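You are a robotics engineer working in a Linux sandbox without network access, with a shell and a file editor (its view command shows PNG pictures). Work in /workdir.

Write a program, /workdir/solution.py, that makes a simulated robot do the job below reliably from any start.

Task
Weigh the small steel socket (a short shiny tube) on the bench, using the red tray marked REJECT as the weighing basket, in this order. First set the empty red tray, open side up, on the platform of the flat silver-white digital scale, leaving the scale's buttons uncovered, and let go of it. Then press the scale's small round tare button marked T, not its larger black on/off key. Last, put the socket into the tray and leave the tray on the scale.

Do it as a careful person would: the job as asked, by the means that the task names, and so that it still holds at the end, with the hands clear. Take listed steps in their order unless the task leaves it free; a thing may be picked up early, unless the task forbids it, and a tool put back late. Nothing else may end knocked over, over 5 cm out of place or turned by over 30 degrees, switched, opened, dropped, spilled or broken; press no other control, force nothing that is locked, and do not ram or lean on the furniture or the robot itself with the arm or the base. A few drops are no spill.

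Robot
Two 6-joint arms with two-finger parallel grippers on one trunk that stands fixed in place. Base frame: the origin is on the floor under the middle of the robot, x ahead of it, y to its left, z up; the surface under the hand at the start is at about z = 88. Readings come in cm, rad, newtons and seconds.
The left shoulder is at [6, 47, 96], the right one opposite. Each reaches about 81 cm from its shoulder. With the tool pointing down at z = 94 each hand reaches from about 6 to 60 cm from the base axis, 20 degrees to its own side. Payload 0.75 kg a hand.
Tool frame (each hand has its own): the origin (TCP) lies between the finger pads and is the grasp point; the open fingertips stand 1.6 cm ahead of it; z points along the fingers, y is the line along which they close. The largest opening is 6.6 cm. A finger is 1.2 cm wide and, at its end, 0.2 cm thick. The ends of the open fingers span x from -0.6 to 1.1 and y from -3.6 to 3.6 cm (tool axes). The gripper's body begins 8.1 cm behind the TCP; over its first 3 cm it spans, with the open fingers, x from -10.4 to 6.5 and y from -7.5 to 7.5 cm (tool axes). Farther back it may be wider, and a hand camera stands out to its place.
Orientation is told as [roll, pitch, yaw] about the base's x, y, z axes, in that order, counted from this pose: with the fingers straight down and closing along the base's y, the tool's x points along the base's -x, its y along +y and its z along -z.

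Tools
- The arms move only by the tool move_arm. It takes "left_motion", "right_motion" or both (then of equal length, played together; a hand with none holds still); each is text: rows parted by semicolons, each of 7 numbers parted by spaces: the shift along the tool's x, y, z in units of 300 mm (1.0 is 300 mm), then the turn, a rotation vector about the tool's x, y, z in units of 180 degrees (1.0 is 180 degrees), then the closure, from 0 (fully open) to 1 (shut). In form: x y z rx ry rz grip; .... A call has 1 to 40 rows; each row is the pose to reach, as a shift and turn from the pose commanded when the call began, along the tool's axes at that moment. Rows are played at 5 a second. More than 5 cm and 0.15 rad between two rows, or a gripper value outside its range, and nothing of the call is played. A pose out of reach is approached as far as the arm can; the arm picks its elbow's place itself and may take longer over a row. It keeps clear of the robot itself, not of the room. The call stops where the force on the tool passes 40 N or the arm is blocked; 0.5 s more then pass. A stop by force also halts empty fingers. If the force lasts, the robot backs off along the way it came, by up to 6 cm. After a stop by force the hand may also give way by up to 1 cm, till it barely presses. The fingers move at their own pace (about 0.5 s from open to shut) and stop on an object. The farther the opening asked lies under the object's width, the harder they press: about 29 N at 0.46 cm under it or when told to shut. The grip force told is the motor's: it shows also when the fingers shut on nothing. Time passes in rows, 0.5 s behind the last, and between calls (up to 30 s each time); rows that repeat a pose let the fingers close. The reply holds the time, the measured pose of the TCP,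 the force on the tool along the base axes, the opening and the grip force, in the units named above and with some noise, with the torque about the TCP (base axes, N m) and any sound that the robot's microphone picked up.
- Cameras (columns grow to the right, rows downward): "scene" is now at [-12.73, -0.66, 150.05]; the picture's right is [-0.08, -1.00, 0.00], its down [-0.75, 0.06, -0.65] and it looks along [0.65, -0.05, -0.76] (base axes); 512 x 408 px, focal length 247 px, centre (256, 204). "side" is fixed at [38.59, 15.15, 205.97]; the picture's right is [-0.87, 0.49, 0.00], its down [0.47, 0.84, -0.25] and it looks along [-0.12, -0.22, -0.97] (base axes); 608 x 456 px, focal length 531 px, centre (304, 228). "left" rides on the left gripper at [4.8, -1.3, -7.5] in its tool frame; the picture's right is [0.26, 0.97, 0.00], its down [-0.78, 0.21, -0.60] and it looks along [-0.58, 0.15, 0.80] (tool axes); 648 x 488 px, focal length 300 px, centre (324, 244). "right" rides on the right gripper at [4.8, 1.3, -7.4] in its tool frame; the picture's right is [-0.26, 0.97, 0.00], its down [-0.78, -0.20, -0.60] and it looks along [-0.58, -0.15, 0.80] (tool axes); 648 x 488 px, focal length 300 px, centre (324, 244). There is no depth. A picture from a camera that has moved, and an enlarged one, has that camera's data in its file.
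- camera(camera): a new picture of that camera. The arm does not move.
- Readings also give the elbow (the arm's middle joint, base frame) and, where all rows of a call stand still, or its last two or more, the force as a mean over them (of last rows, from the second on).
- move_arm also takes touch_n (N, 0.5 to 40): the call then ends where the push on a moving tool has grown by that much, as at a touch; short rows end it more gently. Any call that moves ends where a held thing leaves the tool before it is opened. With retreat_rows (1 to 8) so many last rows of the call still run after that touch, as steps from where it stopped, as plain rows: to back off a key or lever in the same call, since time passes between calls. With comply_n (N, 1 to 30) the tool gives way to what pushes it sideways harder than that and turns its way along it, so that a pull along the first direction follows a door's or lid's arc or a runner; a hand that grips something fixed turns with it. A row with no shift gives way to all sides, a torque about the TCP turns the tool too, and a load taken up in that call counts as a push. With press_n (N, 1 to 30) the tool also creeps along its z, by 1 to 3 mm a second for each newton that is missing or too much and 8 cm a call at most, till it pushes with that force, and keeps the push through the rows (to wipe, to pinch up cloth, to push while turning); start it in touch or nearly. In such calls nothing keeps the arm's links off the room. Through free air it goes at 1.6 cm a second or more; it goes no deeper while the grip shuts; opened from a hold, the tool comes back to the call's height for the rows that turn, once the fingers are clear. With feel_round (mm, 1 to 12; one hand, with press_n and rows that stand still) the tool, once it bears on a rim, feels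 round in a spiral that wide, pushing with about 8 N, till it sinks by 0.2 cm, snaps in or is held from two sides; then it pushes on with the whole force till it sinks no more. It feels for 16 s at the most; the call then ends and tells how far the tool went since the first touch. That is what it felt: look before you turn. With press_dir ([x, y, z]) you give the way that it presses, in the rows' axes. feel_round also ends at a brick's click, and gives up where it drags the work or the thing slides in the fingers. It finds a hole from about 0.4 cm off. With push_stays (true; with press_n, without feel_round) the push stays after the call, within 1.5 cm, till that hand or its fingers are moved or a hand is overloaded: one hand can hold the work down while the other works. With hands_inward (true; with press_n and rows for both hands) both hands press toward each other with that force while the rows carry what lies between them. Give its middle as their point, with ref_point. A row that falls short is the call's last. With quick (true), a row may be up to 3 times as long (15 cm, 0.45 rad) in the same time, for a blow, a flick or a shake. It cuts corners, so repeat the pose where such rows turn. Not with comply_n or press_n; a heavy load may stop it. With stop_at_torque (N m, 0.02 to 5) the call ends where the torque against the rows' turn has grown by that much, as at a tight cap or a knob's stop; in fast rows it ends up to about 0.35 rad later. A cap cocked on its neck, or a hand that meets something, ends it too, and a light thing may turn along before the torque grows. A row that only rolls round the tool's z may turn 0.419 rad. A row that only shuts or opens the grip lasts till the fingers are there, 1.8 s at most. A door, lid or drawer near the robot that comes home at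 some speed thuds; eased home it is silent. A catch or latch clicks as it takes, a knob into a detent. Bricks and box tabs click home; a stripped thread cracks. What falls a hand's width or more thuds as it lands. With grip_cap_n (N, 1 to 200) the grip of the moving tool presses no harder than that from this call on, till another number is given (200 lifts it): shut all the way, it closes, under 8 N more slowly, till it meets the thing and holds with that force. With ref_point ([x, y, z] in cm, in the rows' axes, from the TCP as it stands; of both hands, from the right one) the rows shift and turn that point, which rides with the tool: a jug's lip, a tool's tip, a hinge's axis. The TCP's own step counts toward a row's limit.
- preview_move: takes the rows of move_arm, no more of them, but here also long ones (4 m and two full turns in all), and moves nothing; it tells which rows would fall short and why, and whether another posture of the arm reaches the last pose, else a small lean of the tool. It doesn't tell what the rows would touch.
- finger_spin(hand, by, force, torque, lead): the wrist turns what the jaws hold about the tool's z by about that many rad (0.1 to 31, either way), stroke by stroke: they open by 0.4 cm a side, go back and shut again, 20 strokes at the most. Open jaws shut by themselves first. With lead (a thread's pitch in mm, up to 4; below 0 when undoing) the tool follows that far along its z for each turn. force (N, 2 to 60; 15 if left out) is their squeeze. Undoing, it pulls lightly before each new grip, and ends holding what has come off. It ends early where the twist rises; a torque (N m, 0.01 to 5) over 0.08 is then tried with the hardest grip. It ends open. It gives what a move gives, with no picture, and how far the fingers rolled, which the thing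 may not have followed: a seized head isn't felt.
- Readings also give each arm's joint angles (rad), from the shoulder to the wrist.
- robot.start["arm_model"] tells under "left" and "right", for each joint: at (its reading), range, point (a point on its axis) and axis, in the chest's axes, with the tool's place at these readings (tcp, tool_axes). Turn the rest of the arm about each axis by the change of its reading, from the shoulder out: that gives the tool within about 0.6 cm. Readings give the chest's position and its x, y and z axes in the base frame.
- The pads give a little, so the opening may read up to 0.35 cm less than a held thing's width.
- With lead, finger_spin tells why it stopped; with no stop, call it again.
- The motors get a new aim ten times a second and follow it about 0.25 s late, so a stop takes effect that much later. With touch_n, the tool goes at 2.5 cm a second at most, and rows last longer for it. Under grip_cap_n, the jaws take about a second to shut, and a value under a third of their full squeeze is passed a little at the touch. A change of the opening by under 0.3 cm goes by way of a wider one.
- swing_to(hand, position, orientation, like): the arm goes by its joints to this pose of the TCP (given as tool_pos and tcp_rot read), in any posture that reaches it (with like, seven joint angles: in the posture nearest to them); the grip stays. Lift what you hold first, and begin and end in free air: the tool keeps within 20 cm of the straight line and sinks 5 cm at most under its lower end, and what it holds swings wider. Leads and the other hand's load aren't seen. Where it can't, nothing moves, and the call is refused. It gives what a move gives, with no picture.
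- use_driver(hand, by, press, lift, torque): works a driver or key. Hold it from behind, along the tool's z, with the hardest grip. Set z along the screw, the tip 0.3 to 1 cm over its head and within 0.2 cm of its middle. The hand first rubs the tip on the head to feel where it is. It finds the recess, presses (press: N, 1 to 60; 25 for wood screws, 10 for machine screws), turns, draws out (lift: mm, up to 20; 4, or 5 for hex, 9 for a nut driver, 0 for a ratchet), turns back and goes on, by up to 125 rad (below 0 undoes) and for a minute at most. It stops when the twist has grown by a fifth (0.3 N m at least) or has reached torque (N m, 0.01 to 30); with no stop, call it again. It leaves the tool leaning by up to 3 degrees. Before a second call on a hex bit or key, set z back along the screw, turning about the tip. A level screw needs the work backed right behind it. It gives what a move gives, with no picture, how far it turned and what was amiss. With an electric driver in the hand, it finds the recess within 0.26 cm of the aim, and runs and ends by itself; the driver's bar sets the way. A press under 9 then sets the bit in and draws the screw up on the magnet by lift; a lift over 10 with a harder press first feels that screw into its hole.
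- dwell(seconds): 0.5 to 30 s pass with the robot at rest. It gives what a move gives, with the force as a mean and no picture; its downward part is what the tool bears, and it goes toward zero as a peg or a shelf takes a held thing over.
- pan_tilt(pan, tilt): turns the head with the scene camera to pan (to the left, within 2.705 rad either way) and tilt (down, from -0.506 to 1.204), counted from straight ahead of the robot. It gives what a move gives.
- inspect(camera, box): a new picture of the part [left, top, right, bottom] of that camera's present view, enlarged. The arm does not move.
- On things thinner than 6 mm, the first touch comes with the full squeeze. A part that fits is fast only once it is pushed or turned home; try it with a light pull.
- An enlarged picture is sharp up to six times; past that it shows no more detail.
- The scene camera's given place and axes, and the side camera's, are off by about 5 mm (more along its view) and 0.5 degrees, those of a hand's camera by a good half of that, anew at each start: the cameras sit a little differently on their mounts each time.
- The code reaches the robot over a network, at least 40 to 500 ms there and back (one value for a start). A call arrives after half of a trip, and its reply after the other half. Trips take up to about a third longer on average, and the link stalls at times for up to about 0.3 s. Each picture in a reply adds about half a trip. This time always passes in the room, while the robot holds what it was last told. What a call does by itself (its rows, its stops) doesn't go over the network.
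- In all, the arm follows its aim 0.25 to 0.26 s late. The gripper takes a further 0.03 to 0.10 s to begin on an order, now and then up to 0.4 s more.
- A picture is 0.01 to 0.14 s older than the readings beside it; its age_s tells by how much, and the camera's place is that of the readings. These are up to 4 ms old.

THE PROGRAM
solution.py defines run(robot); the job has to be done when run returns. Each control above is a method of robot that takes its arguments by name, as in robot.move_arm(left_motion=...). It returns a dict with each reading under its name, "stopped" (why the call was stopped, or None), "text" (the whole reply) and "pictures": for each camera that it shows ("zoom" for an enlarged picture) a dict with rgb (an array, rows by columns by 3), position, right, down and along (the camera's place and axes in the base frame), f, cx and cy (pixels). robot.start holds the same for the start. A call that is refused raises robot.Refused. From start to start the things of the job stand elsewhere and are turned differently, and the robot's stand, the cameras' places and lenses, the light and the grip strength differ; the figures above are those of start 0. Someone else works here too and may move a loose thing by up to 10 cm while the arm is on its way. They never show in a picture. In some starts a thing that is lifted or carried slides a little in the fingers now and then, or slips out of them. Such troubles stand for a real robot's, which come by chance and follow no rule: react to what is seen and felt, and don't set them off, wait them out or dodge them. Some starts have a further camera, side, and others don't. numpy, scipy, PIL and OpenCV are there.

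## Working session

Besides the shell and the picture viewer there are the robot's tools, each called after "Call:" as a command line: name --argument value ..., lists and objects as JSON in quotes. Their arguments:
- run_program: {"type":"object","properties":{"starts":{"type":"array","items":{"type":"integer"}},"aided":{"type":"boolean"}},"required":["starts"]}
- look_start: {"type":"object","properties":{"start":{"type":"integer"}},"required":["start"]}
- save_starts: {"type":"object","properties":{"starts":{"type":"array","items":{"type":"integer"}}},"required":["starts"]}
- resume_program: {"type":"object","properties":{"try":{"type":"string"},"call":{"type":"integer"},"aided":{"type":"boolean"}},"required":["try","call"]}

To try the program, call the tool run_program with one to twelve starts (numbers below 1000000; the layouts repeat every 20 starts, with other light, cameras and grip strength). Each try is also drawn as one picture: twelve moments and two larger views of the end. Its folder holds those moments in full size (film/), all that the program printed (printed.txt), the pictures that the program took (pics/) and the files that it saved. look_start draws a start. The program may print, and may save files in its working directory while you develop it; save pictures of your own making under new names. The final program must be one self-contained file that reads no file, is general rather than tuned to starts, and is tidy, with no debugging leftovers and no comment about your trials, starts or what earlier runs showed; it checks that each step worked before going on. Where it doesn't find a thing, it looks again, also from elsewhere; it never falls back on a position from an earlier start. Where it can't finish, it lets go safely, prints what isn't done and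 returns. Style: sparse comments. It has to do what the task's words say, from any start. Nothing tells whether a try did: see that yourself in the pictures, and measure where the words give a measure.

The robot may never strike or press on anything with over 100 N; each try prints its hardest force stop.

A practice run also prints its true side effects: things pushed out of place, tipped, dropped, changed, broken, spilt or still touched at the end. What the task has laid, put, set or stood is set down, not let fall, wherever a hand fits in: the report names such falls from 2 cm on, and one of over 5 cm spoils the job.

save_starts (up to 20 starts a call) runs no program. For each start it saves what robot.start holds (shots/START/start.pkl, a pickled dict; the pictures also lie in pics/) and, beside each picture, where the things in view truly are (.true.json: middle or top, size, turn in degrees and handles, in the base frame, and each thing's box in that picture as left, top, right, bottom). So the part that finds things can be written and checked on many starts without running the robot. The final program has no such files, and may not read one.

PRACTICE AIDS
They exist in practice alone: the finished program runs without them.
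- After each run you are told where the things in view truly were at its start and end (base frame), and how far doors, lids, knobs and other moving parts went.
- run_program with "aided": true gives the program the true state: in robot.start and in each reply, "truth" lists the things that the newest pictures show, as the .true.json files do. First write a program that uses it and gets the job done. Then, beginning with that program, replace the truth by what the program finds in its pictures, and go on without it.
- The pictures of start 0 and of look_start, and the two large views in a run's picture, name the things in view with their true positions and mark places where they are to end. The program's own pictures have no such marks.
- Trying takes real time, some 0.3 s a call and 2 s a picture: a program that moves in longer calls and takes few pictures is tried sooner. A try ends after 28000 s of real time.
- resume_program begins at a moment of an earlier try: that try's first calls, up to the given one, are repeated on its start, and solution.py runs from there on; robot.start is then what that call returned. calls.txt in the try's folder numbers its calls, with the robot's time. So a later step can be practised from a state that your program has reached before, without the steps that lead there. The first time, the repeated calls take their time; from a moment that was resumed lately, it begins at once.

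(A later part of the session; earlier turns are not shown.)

View /workdir/pics/scenes0.png

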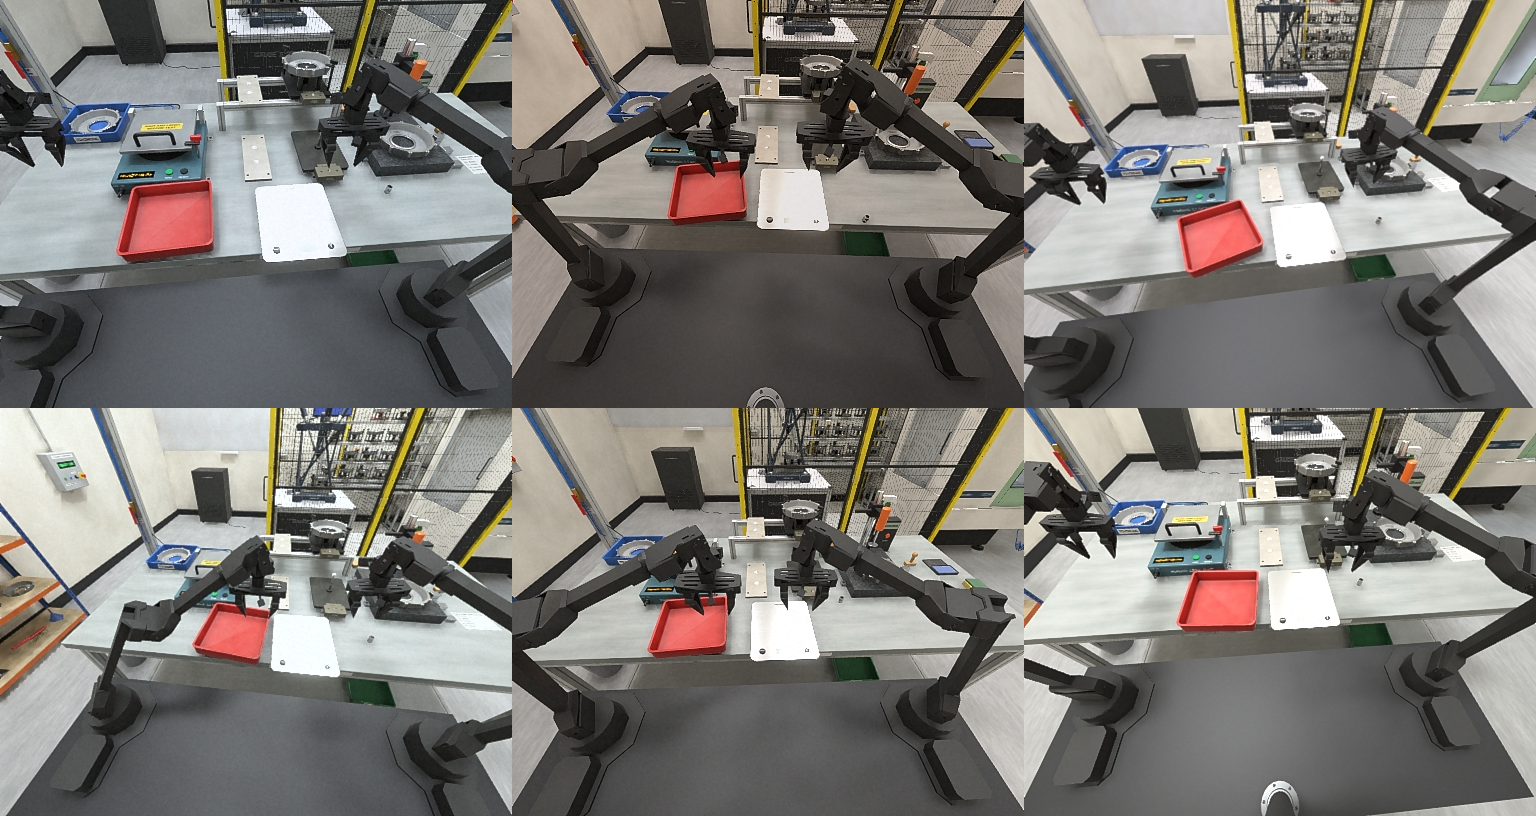

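View /workdir/pics/scenes6.png

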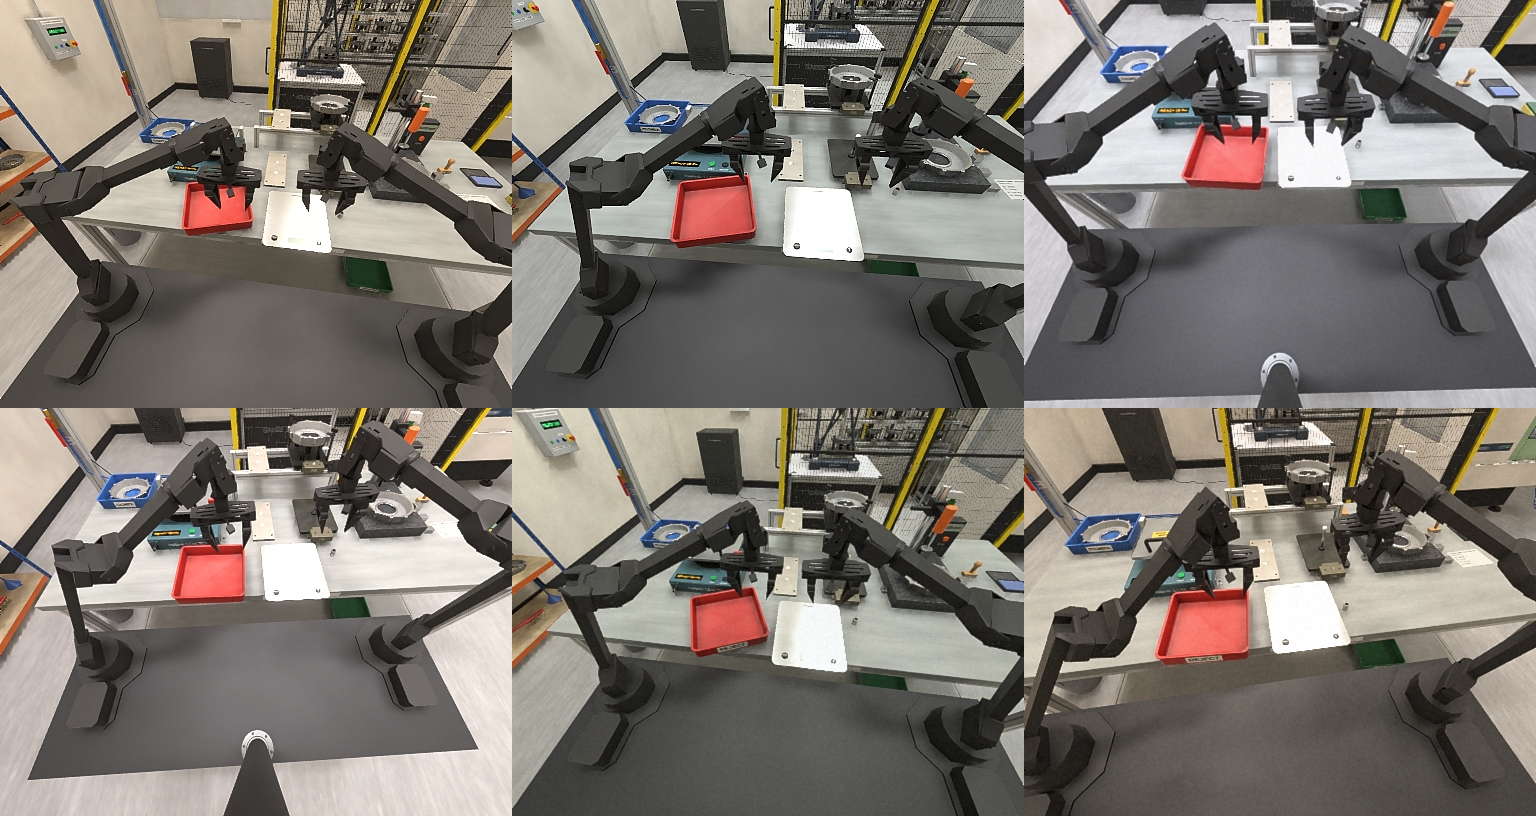

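View /workdir/pics/scenes12.png

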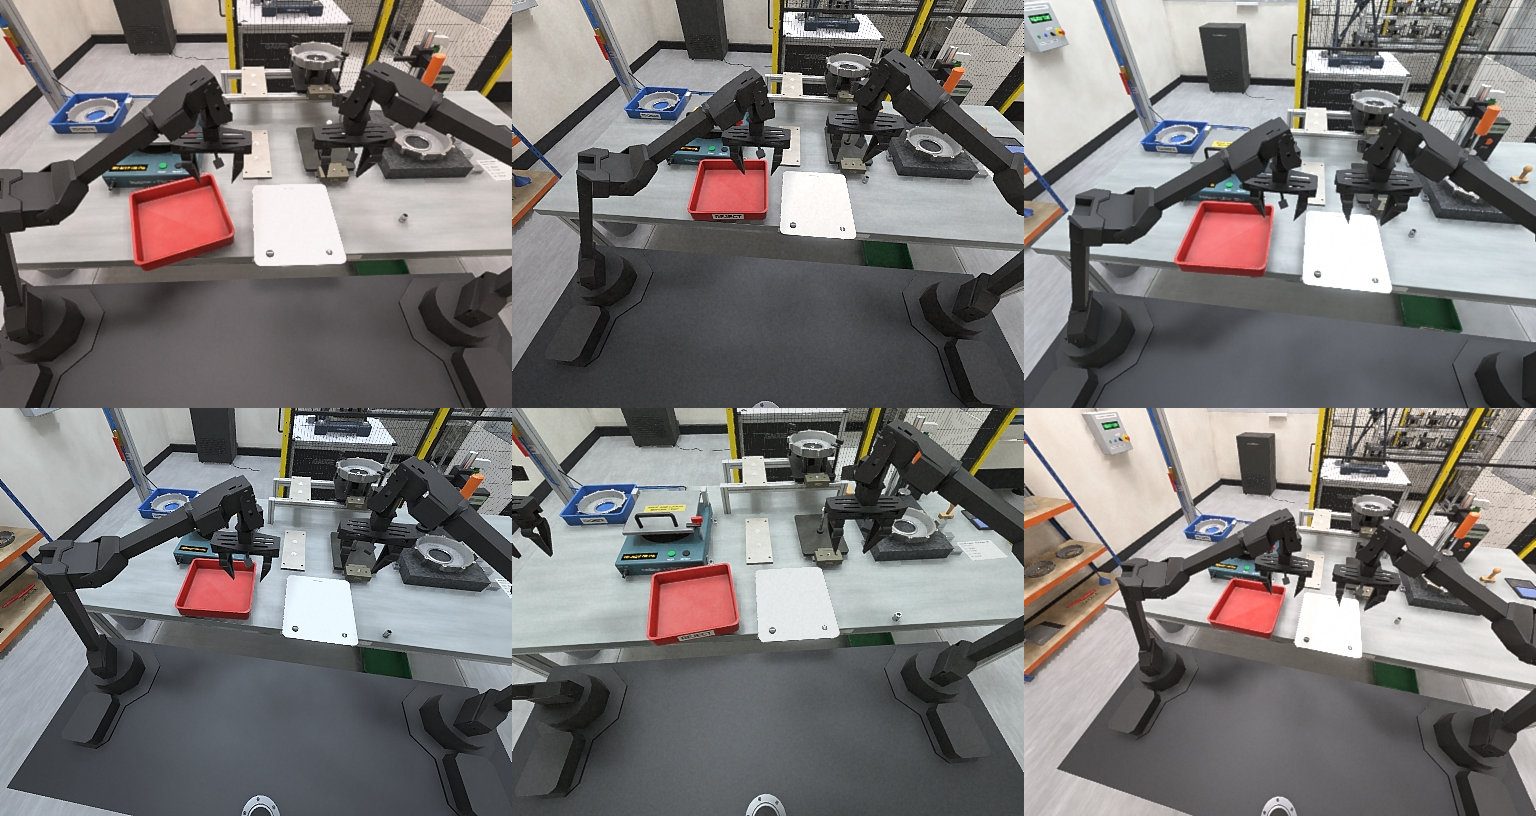

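```bash
cd /workdir; cat > camerr.py <<'E'
import pickle,json,numpy as np
def proj(p,X):
    d=np.array(X)-p['position']; z=d@p['along']
    return np.array([p['cx']+p['f']*(d@p['right'])/z,p['cy']+p['f']*(d@p['down'])/z])
for i in range(20):
    s=pickle.load(open(f'shots/{i}/start.pkl','rb'))
    for cam in ['scene','right','left']:
        p=s['pictures'][cam]
        out=[]
        for t in json.load(open(f'shots/{i}/pics/000_{cam}.true.json'))['things']:
            if t['name'] in('socket','parts scale tare button','scale power key','leak test button','tester reset button') and 'box' in t:
                b=t['box']; c=np.array([b[0]+b[2],b[1]+b[3]])/2
                out.append((t['name'][-10:],c.round(0).tolist(),(c-proj(p,t['centre'])).round(1).tolist()))
        if out: print(i,cam,out)
E
python3 camerr.py
python3 -c "
import pickle,numpy as np
from PIL import Image
im=Image.new('RGB',(648*2,488*2))
for j,(i,c) in enumerate([(6,'right'),(8,'right'),(4,'left'),(9,'right')]):
    s=pickle.load(open(f'shots/{i}/start.pkl','rb'))
    im.paste(Image.fromarray(s['pictures'][c]['rgb']),(648*(j%2),488*(j//2)))
im.save(f'pics/hands.png')
"
```

```text
0 scene [('socket', [388.0, 190.0], [-3.0, 0.2]), (' power key', [277.0, 250.0], [-1.3, 0.1]), ('est button', [169.0, 172.0], [-1.0, 1.2]), ('set button', [184.0, 172.0], [-1.1, 1.5])]
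0 right [('socket', [132.0, 252.0], [-7.3, 18.0])]
1 scene [('socket', [354.0, 218.0], [-0.2, 0.5]), (' power key', [258.0, 220.0], [-0.7, -0.0])]
1 right [('are button', [298.0, 88.0], [-6.5, -12.1]), ('socket', [158.0, 154.0], [-7.4, -5.6]), (' power key', [465.0, 34.0], [-3.0, -17.7])]
1 left [('are button', [3.0, 24.0], [31.7, 31.7]), (' power key', [194.0, 68.0], [4.9, 12.5]), ('set button', [390.0, 360.0], [10.4, 0.0]), ('est button', [424.0, 364.0], [11.2, -0.2])]
2 scene [('socket', [354.0, 220.0], [-2.9, 1.3]), (' power key', [264.0, 256.0], [-2.7, 2.0])]
2 right [('socket', [218.0, 128.0], [22.5, -22.0])]
3 scene [('socket', [371.0, 231.0], [-1.4, -2.2]), (' power key', [283.0, 255.0], [-1.1, -1.7])]
3 right [('are button', [406.0, 4.0], [15.2, 14.5]), ('socket', [235.0, 201.0], [-2.1, -12.4])]
3 left [(' power key', [206.0, 26.0], [-5.1, -3.7]), ('set button', [394.0, 352.0], [-2.6, 0.0]), ('est button', [424.0, 357.0], [-5.1, 0.1])]
4 scene [(' power key', [250.0, 244.0], [1.3, -2.0])]
4 right [('are button', [273.0, 114.0], [-0.8, 12.8]), ('socket', [222.0, 333.0], [11.4, 15.0]), (' power key', [449.0, 51.0], [-6.4, 3.1])]
4 left [(' power key', [178.0, 44.0], [8.7, -12.1]), ('set button', [379.0, 346.0], [10.6, -14.6]), ('est button', [411.0, 350.0], [10.3, -14.7])]
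5 scene [('socket', [336.0, 174.0], [-0.8, -2.2]), (' power key', [259.0, 213.0], [-0.3, -1.6])]
5 right [('are button', [310.0, 81.0], [-18.5, 14.7]), (' power key', [494.0, 30.0], [-33.9, 24.5])]
6 scene [('socket', [340.0, 215.0], [0.6, -0.7]), (' power key', [274.0, 238.0], [0.4, -1.3])]
6 right [('are button', [310.0, 144.0], [12.6, -11.1]), ('socket', [278.0, 272.0], [13.7, -7.1]), (' power key', [483.0, 97.0], [22.4, -16.8])]
6 left [('are button', [10.0, 84.0], [28.3, 15.0]), (' power key', [186.0, 132.0], [11.4, 13.9]), ('set button', [360.0, 390.0], [0.6, 12.7])]
7 scene [('socket', [384.0, 192.0], [4.6, -0.5]), (' power key', [285.0, 246.0], [3.2, 0.7]), ('set button', [214.0, 165.0], [2.4, -0.6]), ('est button', [200.0, 164.0], [2.1, -1.0])]
7 right [('are button', [326.0, 12.0], [16.4, 22.5]), ('socket', [228.0, 298.0], [11.4, 14.5])]
7 left [('set button', [382.0, 327.0], [-12.8, -3.9]), ('est button', [416.0, 334.0], [-13.8, -3.0])]
8 scene [('socket', [334.0, 144.0], [0.9, 0.2]), (' power key', [267.0, 178.0], [0.6, 0.6])]
8 right [('are button', [264.0, 160.0], [-1.5, -11.4]), ('socket', [240.0, 282.0], [0.6, -10.1]), (' power key', [424.0, 118.0], [3.6, -13.9])]
8 left [(' power key', [156.0, 94.0], [4.2, -5.7]), ('set button', [358.0, 360.0], [7.0, -12.0]), ('est button', [388.0, 364.0], [6.2, -12.2])]
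9 scene [('socket', [333.0, 145.0], [1.7, -0.9])]
9 right [('are button', [314.0, 5.0], [11.5, 6.1]), ('socket', [270.0, 231.0], [4.2, 0.9])]
9 left [(' power key', [159.0, 18.0], [18.1, 7.2]), ('set button', [354.0, 368.0], [-8.0, 19.4]), ('est button', [388.0, 376.0], [-7.9, 22.3])]
10 scene [('socket', [343.0, 213.0], [0.3, -2.6]), (' power key', [272.0, 248.0], [-0.4, -1.4])]
10 right [('are button', [236.0, 34.0], [1.9, 0.4])]
10 left [(' power key', [218.0, 10.0], [4.6, 37.9]), ('set button', [412.0, 354.0], [4.7, 16.1]), ('est button', [442.0, 360.0], [0.2, 17.7])]
11 scene [('socket', [322.0, 198.0], [-1.9, -1.3]), (' power key', [262.0, 234.0], [-3.0, -0.3]), ('est button', [157.0, 168.0], [-3.7, -1.5])]
11 right [('are button', [344.0, 4.0], [4.3, -13.8]), ('socket', [300.0, 150.0], [-1.9, -12.6])]
11 left [(' power key', [142.0, 4.0], [-9.4, -6.9]), ('set button', [362.0, 338.0], [-6.1, -9.7]), ('est button', [394.0, 343.0], [-6.9, -10.2])]
12 scene [('are button', [330.0, 252.0], [2.0, -0.1]), ('socket', [404.0, 218.0], [2.1, -0.1]), (' power key', [270.0, 254.0], [1.7, -0.1]), ('set button', [178.0, 166.0], [1.2, 0.1]), ('est button', [163.0, 166.0], [1.8, -0.3])]
12 right [('socket', [120.0, 179.0], [2.0, -8.0])]
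12 left [('set button', [384.0, 318.0], [-8.5, -11.1]), ('est button', [416.0, 323.0], [-12.0, -11.8])]
13 scene [('socket', [354.0, 180.0], [-0.5, -0.6]), (' power key', [282.0, 226.0], [-0.2, -1.9]), ('set button', [212.0, 150.0], [0.8, -1.9])]
13 right [('are button', [260.0, 22.0], [-23.8, -20.5]), ('socket', [246.0, 242.0], [-13.2, -16.9])]
13 left [(' power key', [195.0, 44.0], [1.5, 15.0]), ('set button', [384.0, 364.0], [-4.4, 11.9]), ('est button', [416.0, 370.0], [-4.2, 12.1])]
14 scene [('are button', [352.0, 280.0], [1.3, -0.3]), ('socket', [388.0, 233.0], [1.1, -0.7]), (' power key', [294.0, 274.0], [1.4, -0.5]), ('est button', [206.0, 185.0], [0.8, -0.7])]
14 right [('are button', [242.0, 113.0], [-5.1, 1.3]), (' power key', [404.0, 76.0], [-4.8, 9.8]), ('set button', [641.0, 298.0], [-28.7, 13.5])]
14 left [(' power key', [188.0, 16.0], [10.4, -12.1]), ('set button', [392.0, 337.0], [13.0, -15.6]), ('est button', [423.0, 342.0], [11.5, -16.1])]
15 scene [('socket', [387.0, 226.0], [5.1, 0.3]), (' power key', [296.0, 221.0], [4.5, 0.2])]
15 right [('are button', [260.0, 40.0], [-17.7, -4.2]), ('socket', [150.0, 124.0], [-11.0, 8.0])]
15 left [(' power key', [137.0, 20.0], [4.0, -13.4]), ('set button', [349.0, 352.0], [-2.7, -1.0]), ('est button', [382.0, 358.0], [-2.5, -0.6])]
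16 scene [('socket', [385.0, 209.0], [0.3, -0.1]), (' power key', [260.0, 222.0], [-0.9, -0.4]), ('est button', [160.0, 146.0], [-1.1, -1.4]), ('set button', [174.0, 145.0], [-1.6, -1.7])]
16 right [('are button', [328.0, 24.0], [1.2, 23.0]), ('socket', [116.0, 119.0], [1.0, 12.6])]
17 scene [('socket', [374.0, 213.0], [-1.1, 0.7])]
17 right [('are button', [264.0, 104.0], [-7.7, 4.2]), (' power key', [444.0, 50.0], [-10.3, 3.2])]
17 left [(' power key', [206.0, 36.0], [-6.4, -14.0]), ('set button', [382.0, 354.0], [-12.3, -3.8]), ('est button', [414.0, 359.0], [-12.9, -3.5])]
18 scene [('socket', [363.0, 160.0], [2.6, -1.3])]
18 right [('are button', [264.0, 112.0], [-18.8, 9.7]), ('socket', [66.0, 272.0], [-38.8, 7.8]), (' power key', [442.0, 72.0], [-23.0, 22.8])]
18 left [(' power key', [199.0, 20.0], [3.5, -29.8]), ('set button', [387.0, 334.0], [2.9, -23.7]), ('est button', [418.0, 338.0], [1.7, -24.1])]
19 scene [('socket', [384.0, 213.0], [-0.2, 0.7]), (' power key', [274.0, 233.0], [-1.4, 1.6])]
19 right [('are button', [270.0, 32.0], [-9.1, -14.9]), ('socket', [94.0, 210.0], [-8.0, -9.5])]
19 left [(' power key', [216.0, 16.0], [3.9, -14.1]), ('set button', [406.0, 336.0], [9.4, -16.4])]
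```

View /workdir/pics/hands.png

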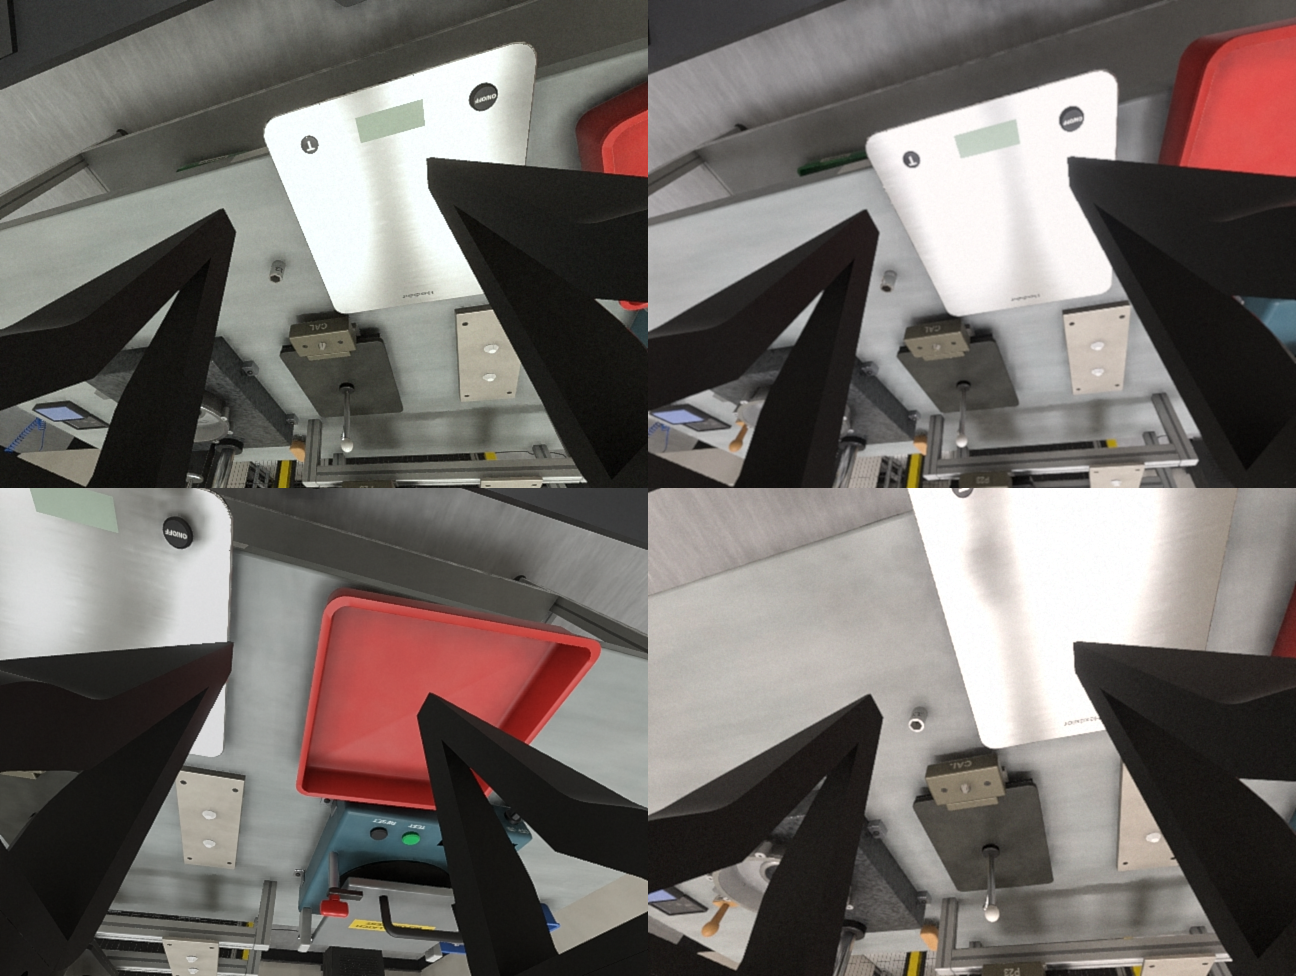

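```bash
cd /workdir; cat > lib0.py <<'E'
import numpy as np, pickle
from scipy.spatial.transform import Rotation as Rot
DOWN=np.diag([-1.,1,-1])
def rpy(r,p,y): return Rot.from_euler('xyz',[r,p,y]).as_matrix()@DOWN
def proj(p,X):
    d=np.asarray(X,float)-p['position']; z=d@p['along']
    return np.stack([p['cx']+p['f']*(d@p['right'])/z,p['cy']+p['f']*(d@p['down'])/z],-1)
class B:
    def __init__(s,robot):
        s.robot=robot; s.r=robot.start; s.grip={'left':0,'right':0}
        s.cmd={h:s.pose(h) for h in s.grip}
    def pose(s,h): return np.array(s.r[h+'_tool_pos']),rpy(*s.r[h+'_tcp_rot'])
    def rows(s,h,p,R,g,n):
        p0,R0=s.cmd[h]
        d=R0.T@(np.array(p)-p0)/30; w=Rot.from_matrix(R0.T@R).as_rotvec()/np.pi
        s.cmd[h]=(np.array(p,float),R); s.grip[h]=g
        return ';'.join(' '.join(f'{v:.5f}' for v in [*(d*t),*(w*t),g]) for t in np.arange(1,n+1)/n)
    def count(s,h,p,R,step):
        p0,R0=s.cmd[h]
        return max(1,int(np.ceil(max(np.linalg.norm(np.array(p)-p0)/step,Rot.from_matrix(R0.T@R).magnitude()/0.1))))
    def go(s,step=3,n=1,kw={},**goals):
        n=min(40,max([n]+[s.count(h,g[0],g[1],step) for h,g in goals.items()]))
        s.r=s.robot.move_arm(**{h+'_motion':s.rows(h,*g,n) for h,g in goals.items()},**kw)
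        for h in goals:
            p,R=s.pose(h)
            print(f"t={s.r['clock']:.1f}",h,'cmd',s.cmd[h][0].round(2),'err',(p-s.cmd[h][0]).round(2),np.degrees(Rot.from_matrix(R@s.cmd[h][1].T).as_rotvec()).round(1),'F',s.r[h+'_ft_force'],'T',s.r[h+'_wrist_torque'],'open',s.r[h+'_opening'],s.r[h+'_gripper_force'],s.r['stopped'],list(s.r.get('pictures',{})))
            if s.r['stopped']: s.cmd[h]=(p,R)
        return s.r
    def zoom(s,pic,pts,cam='scene',m=6):
        uv=proj(pic,pts); lo=uv.min(0)-m; hi=uv.max(0)+m
        return s.robot.inspect(camera=cam,box=[int(lo[0]),int(lo[1]),int(hi[0]),int(hi[1])])
def thing(r,name):
    t=r['truth']
    if isinstance(t,dict): t=t['things']
    return next(x for x in t if x['name']==name)
def cube(c,h): return np.array([[c[0]+a*h,c[1]+b*h,c[2]] for a in(-1,1) for b in(-1,1)])
E
cat > solution.py <<'E'
import sys; sys.path.insert(0,'/workdir')
from lib0 import *
def run(robot):
    b=B(robot)
    r=b.go(left=([30,47,112],DOWN,0),right=([30,-47,112],DOWN,0))
    print(r['text']); print(r.keys())
    r=robot.pan_tilt(pan=0,tilt=0.9); print(r['text'],list(r['pictures']))
    r=robot.camera(camera='scene'); print(r['text']); pic=r['pictures']['scene']
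    tray=thing(r,'parts tray'); sc=thing(r,'parts scale'); so=thing(r,'socket')
    z=b.zoom(pic,cube(tray['centre'],15)); print(z['text']); print({k:(v if k!='rgb' else v.shape) for k,v in z['pictures']['zoom'].items()})
    b.zoom(pic,cube(sc['centre'],16)); z=b.zoom(pic,cube(so['centre'],10)); print({k:(v if k!='rgb' else v.shape) for k,v in z['pictures']['zoom'].items()})
    yaw=np.radians((tray['yaw']+45)%90-45)
    c=np.array(tray['centre']); g=c+12.0*np.array([-np.sin(yaw),np.cos(yaw),0]); g[2]=91.5
    R=rpy(0,-0.5,yaw)
    b.go(left=(g+[0,0,10],R,0))
    robot.camera(camera='left')
    b.go(left=(g+[0,0,0.5],R,0),step=2)
    robot.camera(camera='left')
    b.go(left=(g+[0,0,0.5],R,1),n=5)
    robot.camera(camera='left')
    b.go(left=(g+[0,0,6.5],R,1),step=1)
    robot.camera(camera='left')
    z=b.zoom(pic,cube(c+[0,0,5],19)); print(thing(z,'parts tray'))
    r=robot.dwell(seconds=3); print(r['text'])
    z=b.zoom(pic,cube(c+[0,0,5],19)); print(thing(z,'parts tray'))
    b.go(left=(g+[0,0,0.5],R,1),step=1)
    b.go(left=(g+[0,0,0.5],R,0),n=4)
    b.go(left=(g+[0,0,12],R,0))
E
```

```text
(no output)
```

Call:
run_program --starts '[0]' --aided true

```text
start 0: the program ran to its end; ended at 22 s after 20 calls; force stops 0; side effects: none; picture: runs/002_start0/film.png
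truly, at the start (base frame, cm): parts tray middle [35.5, 21.1, 90.5], turned 3.0 degrees; parts scale pan top [34.5, -17.5, 89.8], turned -90.0 degrees; parts scale tare button middle [21.6, -25.3, 89.9], slid to -0.0 (shut 0.0, open 0.2); socket middle [42.2, -51.7, 89.4], turned -105.0 degrees; tester power switch middle [47.4, 39.2, 90.8], turned to 40.0 degrees (shut -40.0, open 40.0); parts scale middle [32.7, -17.5, 88.9], turned -90.0 degrees; scale power key middle [21.6, -9.7, 90.1], slid to -0.0 (shut 0.0, open 0.3); leak test button middle [52.2, 23.0, 94.4], slid to -0.0 (shut 0.0, open 0.3); tester reset button middle [52.2, 18.0, 94.4], slid to -0.0 (shut 0.0, open 0.3); calibration pallet middle [62.8, -32.5, 95.3], turned -90.0 degrees; leak tester lid middle [70.9, 27.0, 98.9], turned to -0.0 degrees (shut 0.0, open 100.0); lid latch middle [60.0, 13.8, 101.2], turned to 0.0 degrees (shut 0.0, open 95.0)
truly, at the end (base frame, cm): parts tray middle [35.2, 21.2, 90.5], turned 1.0 degrees; parts scale pan top [34.5, -17.5, 89.8], turned -90.0 degrees; parts scale tare button middle [21.6, -25.3, 89.9], slid to -0.0 (shut 0.0, open 0.2); socket middle [42.2, -51.7, 89.4], turned -105.0 degrees; tester power switch middle [47.4, 39.2, 90.8], turned to 40.0 degrees (shut -40.0, open 40.0); leak test button middle [52.2, 23.0, 94.4], slid to -0.0 (shut 0.0, open 0.3); tester reset button middle [52.2, 18.0, 94.4], slid to -0.0 (shut 0.0, open 0.3); lid latch middle [60.0, 13.8, 101.2], turned to 0.0 degrees (shut 0.0, open 95.0); leak tester lid middle [70.9, 27.0, 98.9], turned to -0.0 degrees (shut 0.0, open 100.0); parts scale middle [32.7, -17.5, 88.9], turned -90.0 degrees; cast housing middle [62.8, -65.0, 94.7], turned -90.0 degrees; calibration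 pallet middle [62.8, -32.5, 95.3], turned -90.0 degrees; scale power key middle [21.6, -9.7, 90.1], slid to -0.0 (shut 0.0, open 0.3)
truly, parts that move: parts scale tare button slides from 0 (shut) to 2 (open) mm: -0 at the start, -0 to -0 on the way, -0 at the end; tester power switch turns from -40 (shut) to 40 (open) degrees: 40 at the start, 40 to 40 on the way, 40 at the end; scale power key slides from 0 (shut) to 3 (open) mm: -0 at the start, -0 to -0 on the way, -0 at the end; leak test button slides from 0 (shut) to 3 (open) mm: -0 at the start, -0 to -0 on the way, -0 at the end; tester reset button slides from 0 (shut) to 3 (open) mm: -0 at the start, -0 to -0 on the way, -0 at the end; leak tester lid turns from 0 (shut) to 100 (open) degrees: -0 at the start, -0 to -0 on the way, -0 at the end; lid latch turns from 0 (shut) to 95 (open) degrees: 0 at the start, 0 to 0 on the way, 0 at the end
 6.000e-04, -6.216e-01]), 'along': array([ 6.216e-01, -5.000e-04, -7.834e-01]), 'f': 995.3, 'cx': 560.4, 'cy': 202.0, 'age_s': 0.034, 'rgb': (408, 512, 3)}
{'position': array([-1.2930e+01, -1.0000e-02,  1.4973e+02]), 'right': array([-7.e-04, -1.e+00,  0.e+00]), 'down': array([-7.834e-01,  6.000e-04, -6.216e-01]), 'along': array([ 6.216e-01, -5.000e-04, -7.834e-01]), 'f': 1303.2, 'cx': -585.9, 'cy': 291.1, 'age_s': 0.053, 'rgb': (408, 512, 3)}
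t=6.4 left cmd [ 34.87  33.08 101.5 ] err [-0.09  0.15  0.58] [-0.2 -0.2  0.2] F [0.9, 1.1, 6.5] T [0.18, 0.36, 0.15] open 6.59 0.0 None []
t=8.2 left cmd [34.87 33.08 92.  ] err [ 0.07 -0.03  0.6 ] [-0.2 -0.5  0.2] F [-0.3, -1.2, 6.9] T [0.22, 0.27, 0.21] open 6.59 0.1 None []
t=10.5 left cmd [34.87 33.08 92.  ] err [0.17 0.08 0.47] [-0.6 -0.8  0.8] F [-2.8, -0.5, 6.5] T [0.01, -0.03, 0.28] open 0.4 28.5 None []
t=12.6 left cmd [34.87 33.08 98.  ] err [-0.13  0.26 -1.09] [ 2.   1.2 -0.3] F [3.8, -0.8, -12.2] T [0.07, -0.32, -0.17] open 0.38 29.4 None []
{'name': 'parts tray', 'centre': [34.9, 21.8, 93.3], 'size': [25.0, 25.0, 5.0], 'yaw': 2.0, 'tilt': 8, 'foot_top_z': [89.2, 97.5]}
clock: 16.6
left_tool_pos: [34.77, 33.28, 97.13]
left_tcp_rot: [0.038, -0.482, 0.032]
left_ft_force: [5.4, -3.0, -11.4]
left_mean force: [4.62, -1.71, -12.03]
left_wrist_torque: [0.1, -0.28, -0.15]
left_opening: 0.38
left_gripper_force: 29.6
left_joint angles: [0.646, -0.3, 0.0, 2.267, -0.436, 0.859, 0.922]
left_elbow: [3.5, 48.9, 126.4]
right_tool_pos: [30.16, -47.04, 111.69]
right_tcp_rot: [0.009, 0.009, -0.001]
right_ft_force: [5.3, 0.5, 0.7]
right_mean force: [5.96, 0.75, 1.8]
right_wrist_torque: [-0.06, 0.11, -0.07]
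right_opening: 6.59
right_gripper_force: 0.1
right_joint angles: [-0.009, -0.367, 0.0, 1.752, 0.009, 1.765, -0.007]
right_elbow: [0.81, -47.01, 126.08]
chest position: [-0.01, -0.01, 95.98]
chest axes: [[1.0, 0.0, 0.0], [0.0, 1.0, 0.0], [0.0, 0.0, 1.0]]
head pan, tilt: [0.0, 0.901]
{'name': 'parts tray', 'centre': [34.9, 21.7, 93.5], 'size': [25.0, 25.0, 5.0], 'yaw': 2.0, 'tilt': 8, 'foot_top_z': [89.3, 97.7]}
t=18.7 left cmd [34.87 33.08 92.  ] err [ 0.09 -0.03  0.57] [-0.3 -0.8  0.6] F [-1.3, -0.8, 8.3] T [-0.12, 0.35, 0.22] open 0.4 29.0 None []
t=20.6 left cmd [34.87 33.08 92.  ] err [0.13 0.07 0.4 ] [ 0.  -0.6 -0.1] F [-0.9, -0.9, 6.6] T [0.35, 0.18, 0.17] open 6.59 0.0 None []
t=22.0 left cmd [ 34.87  33.08 103.5 ] err [-0.05  0.17 -0.88] [1.2 0.6 0.1] F [3.9, -1.1, -8.1] T [-0.13, -0.3, -0.11] open 6.59 0.0 None []
```

```bash
cd /workdir/runs/002_start0; ls . pics film; head -c 2500 printed.txt; cat calls.txt | cut -c1-150
```

```text
.:
calls.txt
film
film.png
pics
printed.txt
solution.py

film:
00_0s.png
01_0s.png
02_4s.png
03_4s.png
04_10s.png
05_10s.png
06_17s.png
07_17s.png
08_22s.png
09_22s.png
10_22s.png
11_22s.png

pics:
000_left.json
000_left.png
000_right.json
000_right.png
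000_scene.json
000_scene.png
000_side.json
000_side.png
003_scene.json
003_scene.png
004_zoom.json
004_zoom.png
005_zoom.json
005_zoom.png
006_zoom.json
006_zoom.png
008_left.json
008_left.png
010_left.json
010_left.png
013_left.json
013_left.png
015_left.json
015_left.png
016_zoom.json
016_zoom.png
019_zoom.json
019_zoom.png
t=2.2 left cmd [ 30.  47. 112.] err [ 0.46  0.07 -0.11] [-0.   0.3  0.1] F [12.1, -0.3, 5.6] T [0.11, -0.39, 0.05] open 6.59 0.0 None []
t=2.2 right cmd [ 30. -47. 112.] err [ 0.43  0.05 -0.28] [ 0.2  0.6 -0. ] F [12.1, -0.1, 7.7] T [-0.1, -0.28, -0.05] open 6.59 0.0 None []
clock: 2.2
left_tool_pos: [30.46, 47.07, 111.89]
left_tcp_rot: [0.0, 0.005, 0.002]
left_ft_force: [12.1, -0.3, 5.6]
left_wrist_torque: [0.11, -0.39, 0.05]
left_opening: 6.59
left_gripper_force: 0.0
left_joint angles: [-0.003, -0.356, 0.0, 1.737, 0.0, 1.768, -0.003]
left_elbow: [1.11, 47.01, 126.21]
right_tool_pos: [30.43, -46.95, 111.72]
right_tcp_rot: [0.004, 0.01, 0.0]
right_ft_force: [12.1, -0.1, 7.7]
right_wrist_torque: [-0.1, -0.28, -0.05]
right_opening: 6.59
right_gripper_force: 0.0
right_joint angles: [0.0, -0.356, 0.0, 1.742, 0.003, 1.766, 0.0]
right_elbow: [1.1, -47.0, 126.21]
left joints allow a turn about the tool's z of: [2.967, -2.967]
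right joints allow a turn about the tool's z of: [2.967, -2.967]
chest position: [-0.01, -0.01, 95.98]
chest axes: [[1.0, 0.0, 0.0], [0.0, 1.0, 0.0], [0.0, 0.0, 1.0]]
head pan, tilt: [-0.082, 0.859]
dict_keys(['stopped', 'text', 'clock', 'left_tool_pos', 'left_tcp_rot', 'left_ft_force', 'left_wrist_torque', 'left_opening', 'left_gripper_force', 'left_joint angles', 'left_elbow', 'right_tool_pos', 'right_tcp_rot', 'right_ft_force', 'right_wrist_torque', 'right_opening', 'right_gripper_force', 'right_joint angles', 'right_elbow', "left joints allow a turn about the tool's z of", "right joints allow a turn about the tool's z of", 'chest position', 'chest axes', 'head pan, tilt', 'truth', 'pictures'])
clock: 3.4
left_tool_pos: [30.39, 47.08, 111.88]
left_tcp_rot: [0.0, 0.007, 0.002]
left_ft_force: [11.4, -1.3, 5.7]
left_wrist_torque: [0.08, -0.45, 0.03]
left_opening: 6.59
left_gripper_force: 0.1
left_joint angles: [-0.003, -0.358, 0.0, 1.738, 0.0, 1.768, -0.003]
left_elbow: [1.11, 47.01, 126.21]
right_tool_pos: [30.25, -47.04, 111.72]
right_tcp_rot: [0.007, 0.009, 0.0]
right_ft_force: [12.8, 0.6, 7.8]
right_wrist_torque: [-0.15, 0.25, -0.02]
right_opening: 6.59
right_gripper_force: 0.0
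right_joint angles: [-0.007, -0.361, 0.0, 1.747, 0.007, 1.766, -0.007]
right_elbow: [1.0, -47.0, 126.21]
chest position: [-0.01, -0.01, 95.98]
chest axes: [[1.0, 0.0, 0.0], [0.0, 1.0, 0.0], [0.0, 0.0, 1.0]]
head pan, tilt: [0.0, 0.901] []
taken
4.03 times; it has an f, cx and cy of its own
{'position': array([-1.2930e+01, -1.0000e-02,  1.4973e+02]), 'right': array1 2.2 s move_arm
2 3.4 s pan_tilt
3 3.6 s camera
4 3.8 s inspect
5 4.0 s inspect
6 4.2 s inspect
7 6.4 s move_arm
8 6.5 s camera
9 8.2 s move_arm
10 8.4 s camera
11 10.5 s move_arm
12 10.6 s camera
13 12.6 s move_arm
14 12.7 s camera
15 12.9 s inspect
16 16.6 s dwell
17 16.8 s inspect
18 18.7 s move_arm
19 20.6 s move_arm
20 22.0 s move_arm
```

```bash
cd /workdir; cat > mont.py <<'E'
import sys
from PIL import Image, ImageDraw
out,cols,w=sys.argv[1],int(sys.argv[2]),int(sys.argv[3]); fs=sys.argv[4:]
h=int(w*0.78); rows=(len(fs)+cols-1)//cols
im=Image.new('RGB',(w*cols,h*rows))
for k,f in enumerate(fs):
    a=Image.open(f).convert('RGB'); s=min(w/a.width,h/a.height); a=a.resize((int(a.width*s),int(a.height*s)),Image.LANCZOS)
    ImageDraw.Draw(a).text((3,3),f.replace('runs/','').replace('pics/','')[-32:],fill=(255,255,0))
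    im.paste(a,(w*(k%cols),h*(k//cols)))
im.save(out)
E
cd runs/002_start0/pics; python3 /workdir/mont.py /workdir/pics/m.png 3 512 004_zoom.png 005_zoom.png 006_zoom.png 008_left.png 010_left.png 013_left.png 015_left.png 016_zoom.png ../film/06_17s.png
```

```text
(no output)
```

View /workdir/pics/m.png

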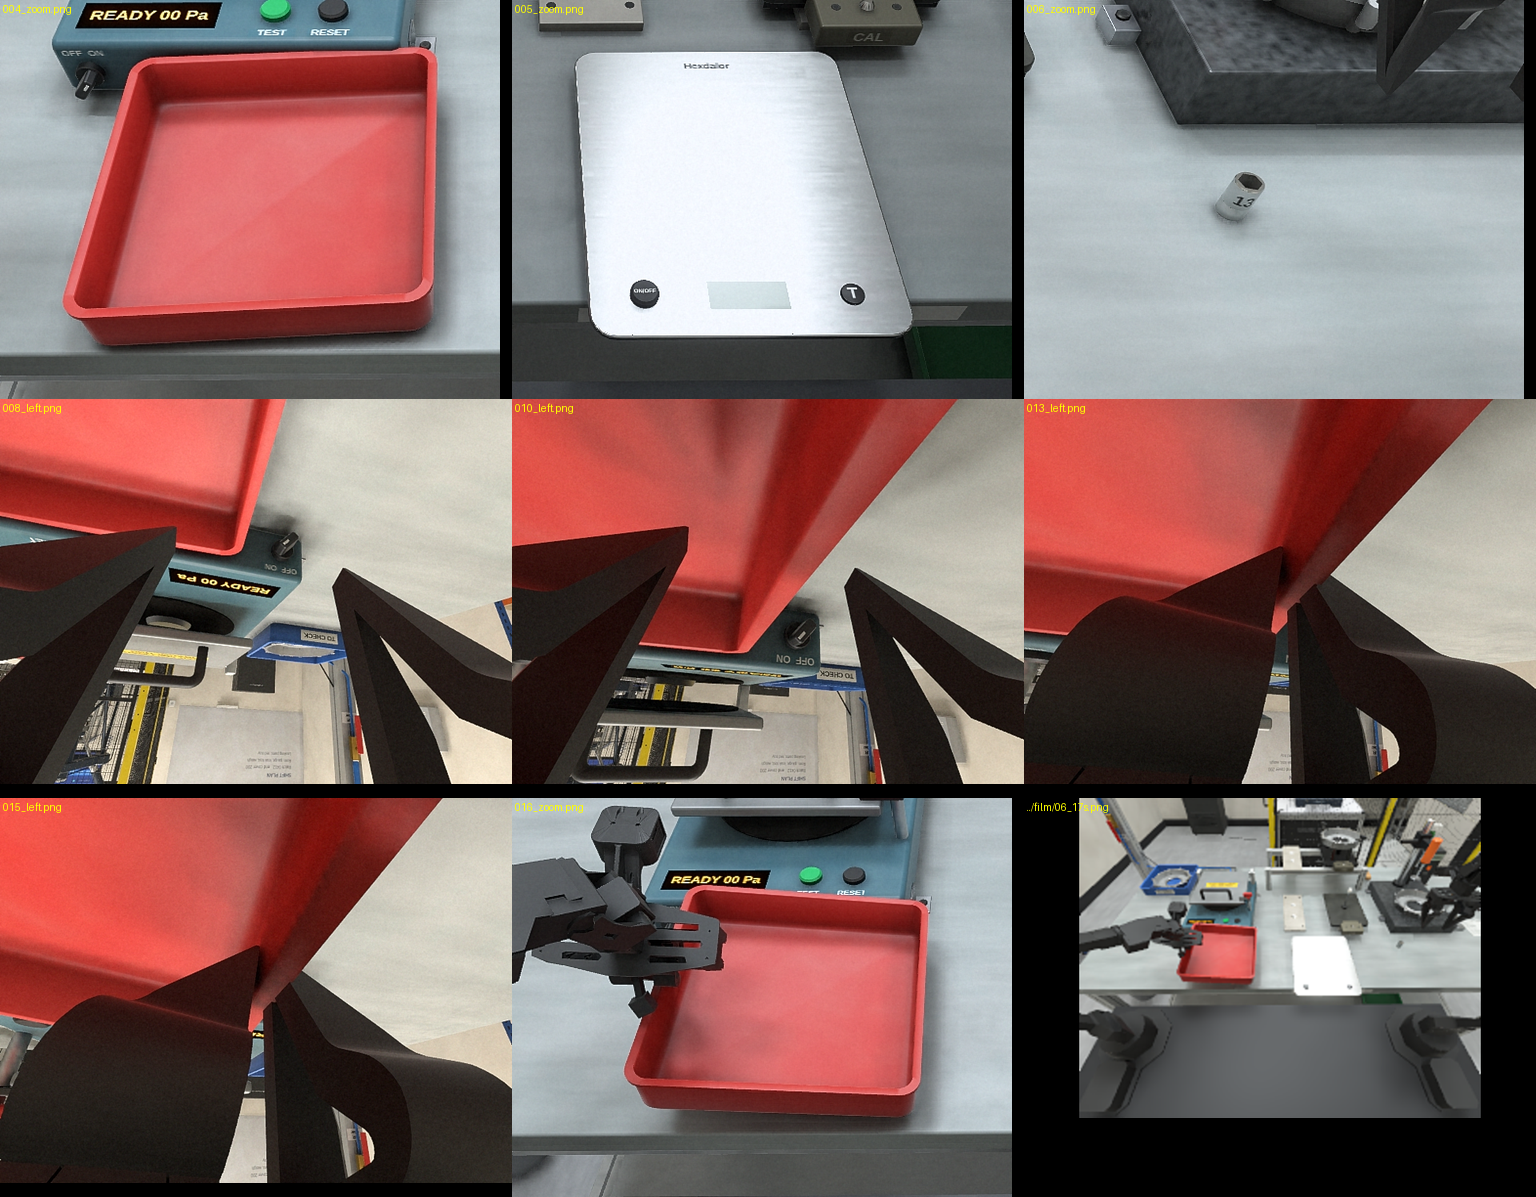

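```bash
cd /workdir; cat > dev.py <<'E'
import json,numpy as np,cv2,glob,os,pickle
from PIL import Image
def load(path):
    path=path[:-4] if path.endswith('.png') else path
    p=json.load(open(path+'.json'))
    p={k:(np.array(v) if isinstance(v,list) else v) for k,v in p.items()}
    p['rgb']=np.array(Image.open(path+'.png').convert('RGB')); return p
def proj(p,X):
    d=np.asarray(X,float)-p['position']; z=d@p['along']
    return np.stack([p['cx']+p['f']*(d@p['right'])/z,p['cy']+p['f']*(d@p['down'])/z],-1)
def ray(p,uv):
    uv=np.asarray(uv,float)
    return p['along']+((uv[...,:1]-p['cx'])*p['right']+(uv[...,1:]-p['cy'])*p['down'])/p['f']
def onz(p,uv,z):
    d=ray(p,uv); return p['position']+d*(z-p['position'][2])/d[...,2:]
def save(name,a): Image.fromarray(np.ascontiguousarray(a)).save('/workdir/pics/'+name)
E
python3 -c "
from dev import *
p=load('runs/002_start0/pics/005_zoom')
k=408/399
for n,uv,z in [('power',(644.5,292),90.5),('tare',(852,293.5),90.1),('edgeL',(540,298),88),('edgeR',(990,302),88),('calBL',(818,47),89.2),('calBR',(921,47),89.2),('calTL',(818,27),92.6),('plateBR',(643,30),88),('front',(750,336),89.8),('back',(700,53),89.8)]:
    print(n,onz(p,[(uv[0]-512)*k,uv[1]*k],z).round(2))
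p=load('runs/002_start0/pics/004_zoom')
for n,uv,z in [('testerBL',(70,88),88),('testerBR',(418,50),90),('test',(275,9),94.8),('reset',(333,9),94.8)]:
    print(n,onz(p,[(uv[0])*k,uv[1]*k],z).round(2))
"
cat > solution.py <<'E'
import sys; sys.path.insert(0,'/workdir')
from lib0 import *
def run(robot):
    b=B(robot)
    r=b.go(left=([30,47,112],DOWN,0),right=([30,-47,112],DOWN,0))
    r=robot.pan_tilt(pan=0,tilt=0.9)
    r=robot.camera(camera='scene'); pic=r['pictures']['scene']
    tray=thing(r,'parts tray'); sc=thing(r,'parts scale'); so=thing(r,'socket'); T=np.array(thing(r,'parts scale tare button')['handles'][0])
    s=np.array(so['centre'])
    for d in ([0,0,12],[0,0,7],[0,0,4],[0,0,0.8]):
        b.go(right=(s+d,DOWN,0)); robot.camera(camera='right')
    b.zoom(pic,cube(s,8))
    b.go(right=(s+[0,0,15],DOWN,0))
    R=rpy(0,-0.2,0)
    tip=R[:,2]*1.6
    b.go(right=(T-tip+[0,0,10],R,0)); robot.camera(camera='right')
    b.go(right=(T-tip+[0,0,5],R,1),n=4); robot.camera(camera='right')
    b.go(right=(T-tip+[0,0,1.5],R,1),n=4); robot.camera(camera='right')
    b.zoom(pic,cube(T,8))
    for k in range(9):
        r=b.go(right=(T-tip+[0,0,1.0-0.4*k],R,1),n=1)
        if 'sound' in r['text'] or 'hear' in r['text']: print(r['text'])
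        r=robot.camera(camera='right')
        print([ (t['name'],t.get('now'),t.get('centre'),t.get('tilt')) for t in r['truth'] if 'scale' in t['name']])
    b.zoom(pic,cube(T,8))
    r=b.go(right=(T-tip+[0,0,8],R,1),n=4); robot.camera(camera='right')
    print(r['text'])
    b.zoom(pic,cube(sc['centre'],16))
E
```

```text
power [21.42 -9.15 90.5 ]
tare [ 21.52 -24.41  90.1 ]
edgeL [22.36 -1.59 88.  ]
edgeR [ 21.99 -35.51  88.  ]
calBL [ 47.86 -27.42  89.2 ]
calBR [ 47.85 -36.86  89.2 ]
calTL [ 46.93 -26.38  92.6 ]
plateBR [ 51.35 -11.79  88.  ]
front [ 18.23 -16.48  89.8 ]
back [ 46.5  -16.35  89.8 ]
testerBL [48.51 42.44 88.  ]
testerBR [51.24 11.52 90.  ]
test [51.16 23.18 94.8 ]
reset [51.16 18.24 94.8 ]
```

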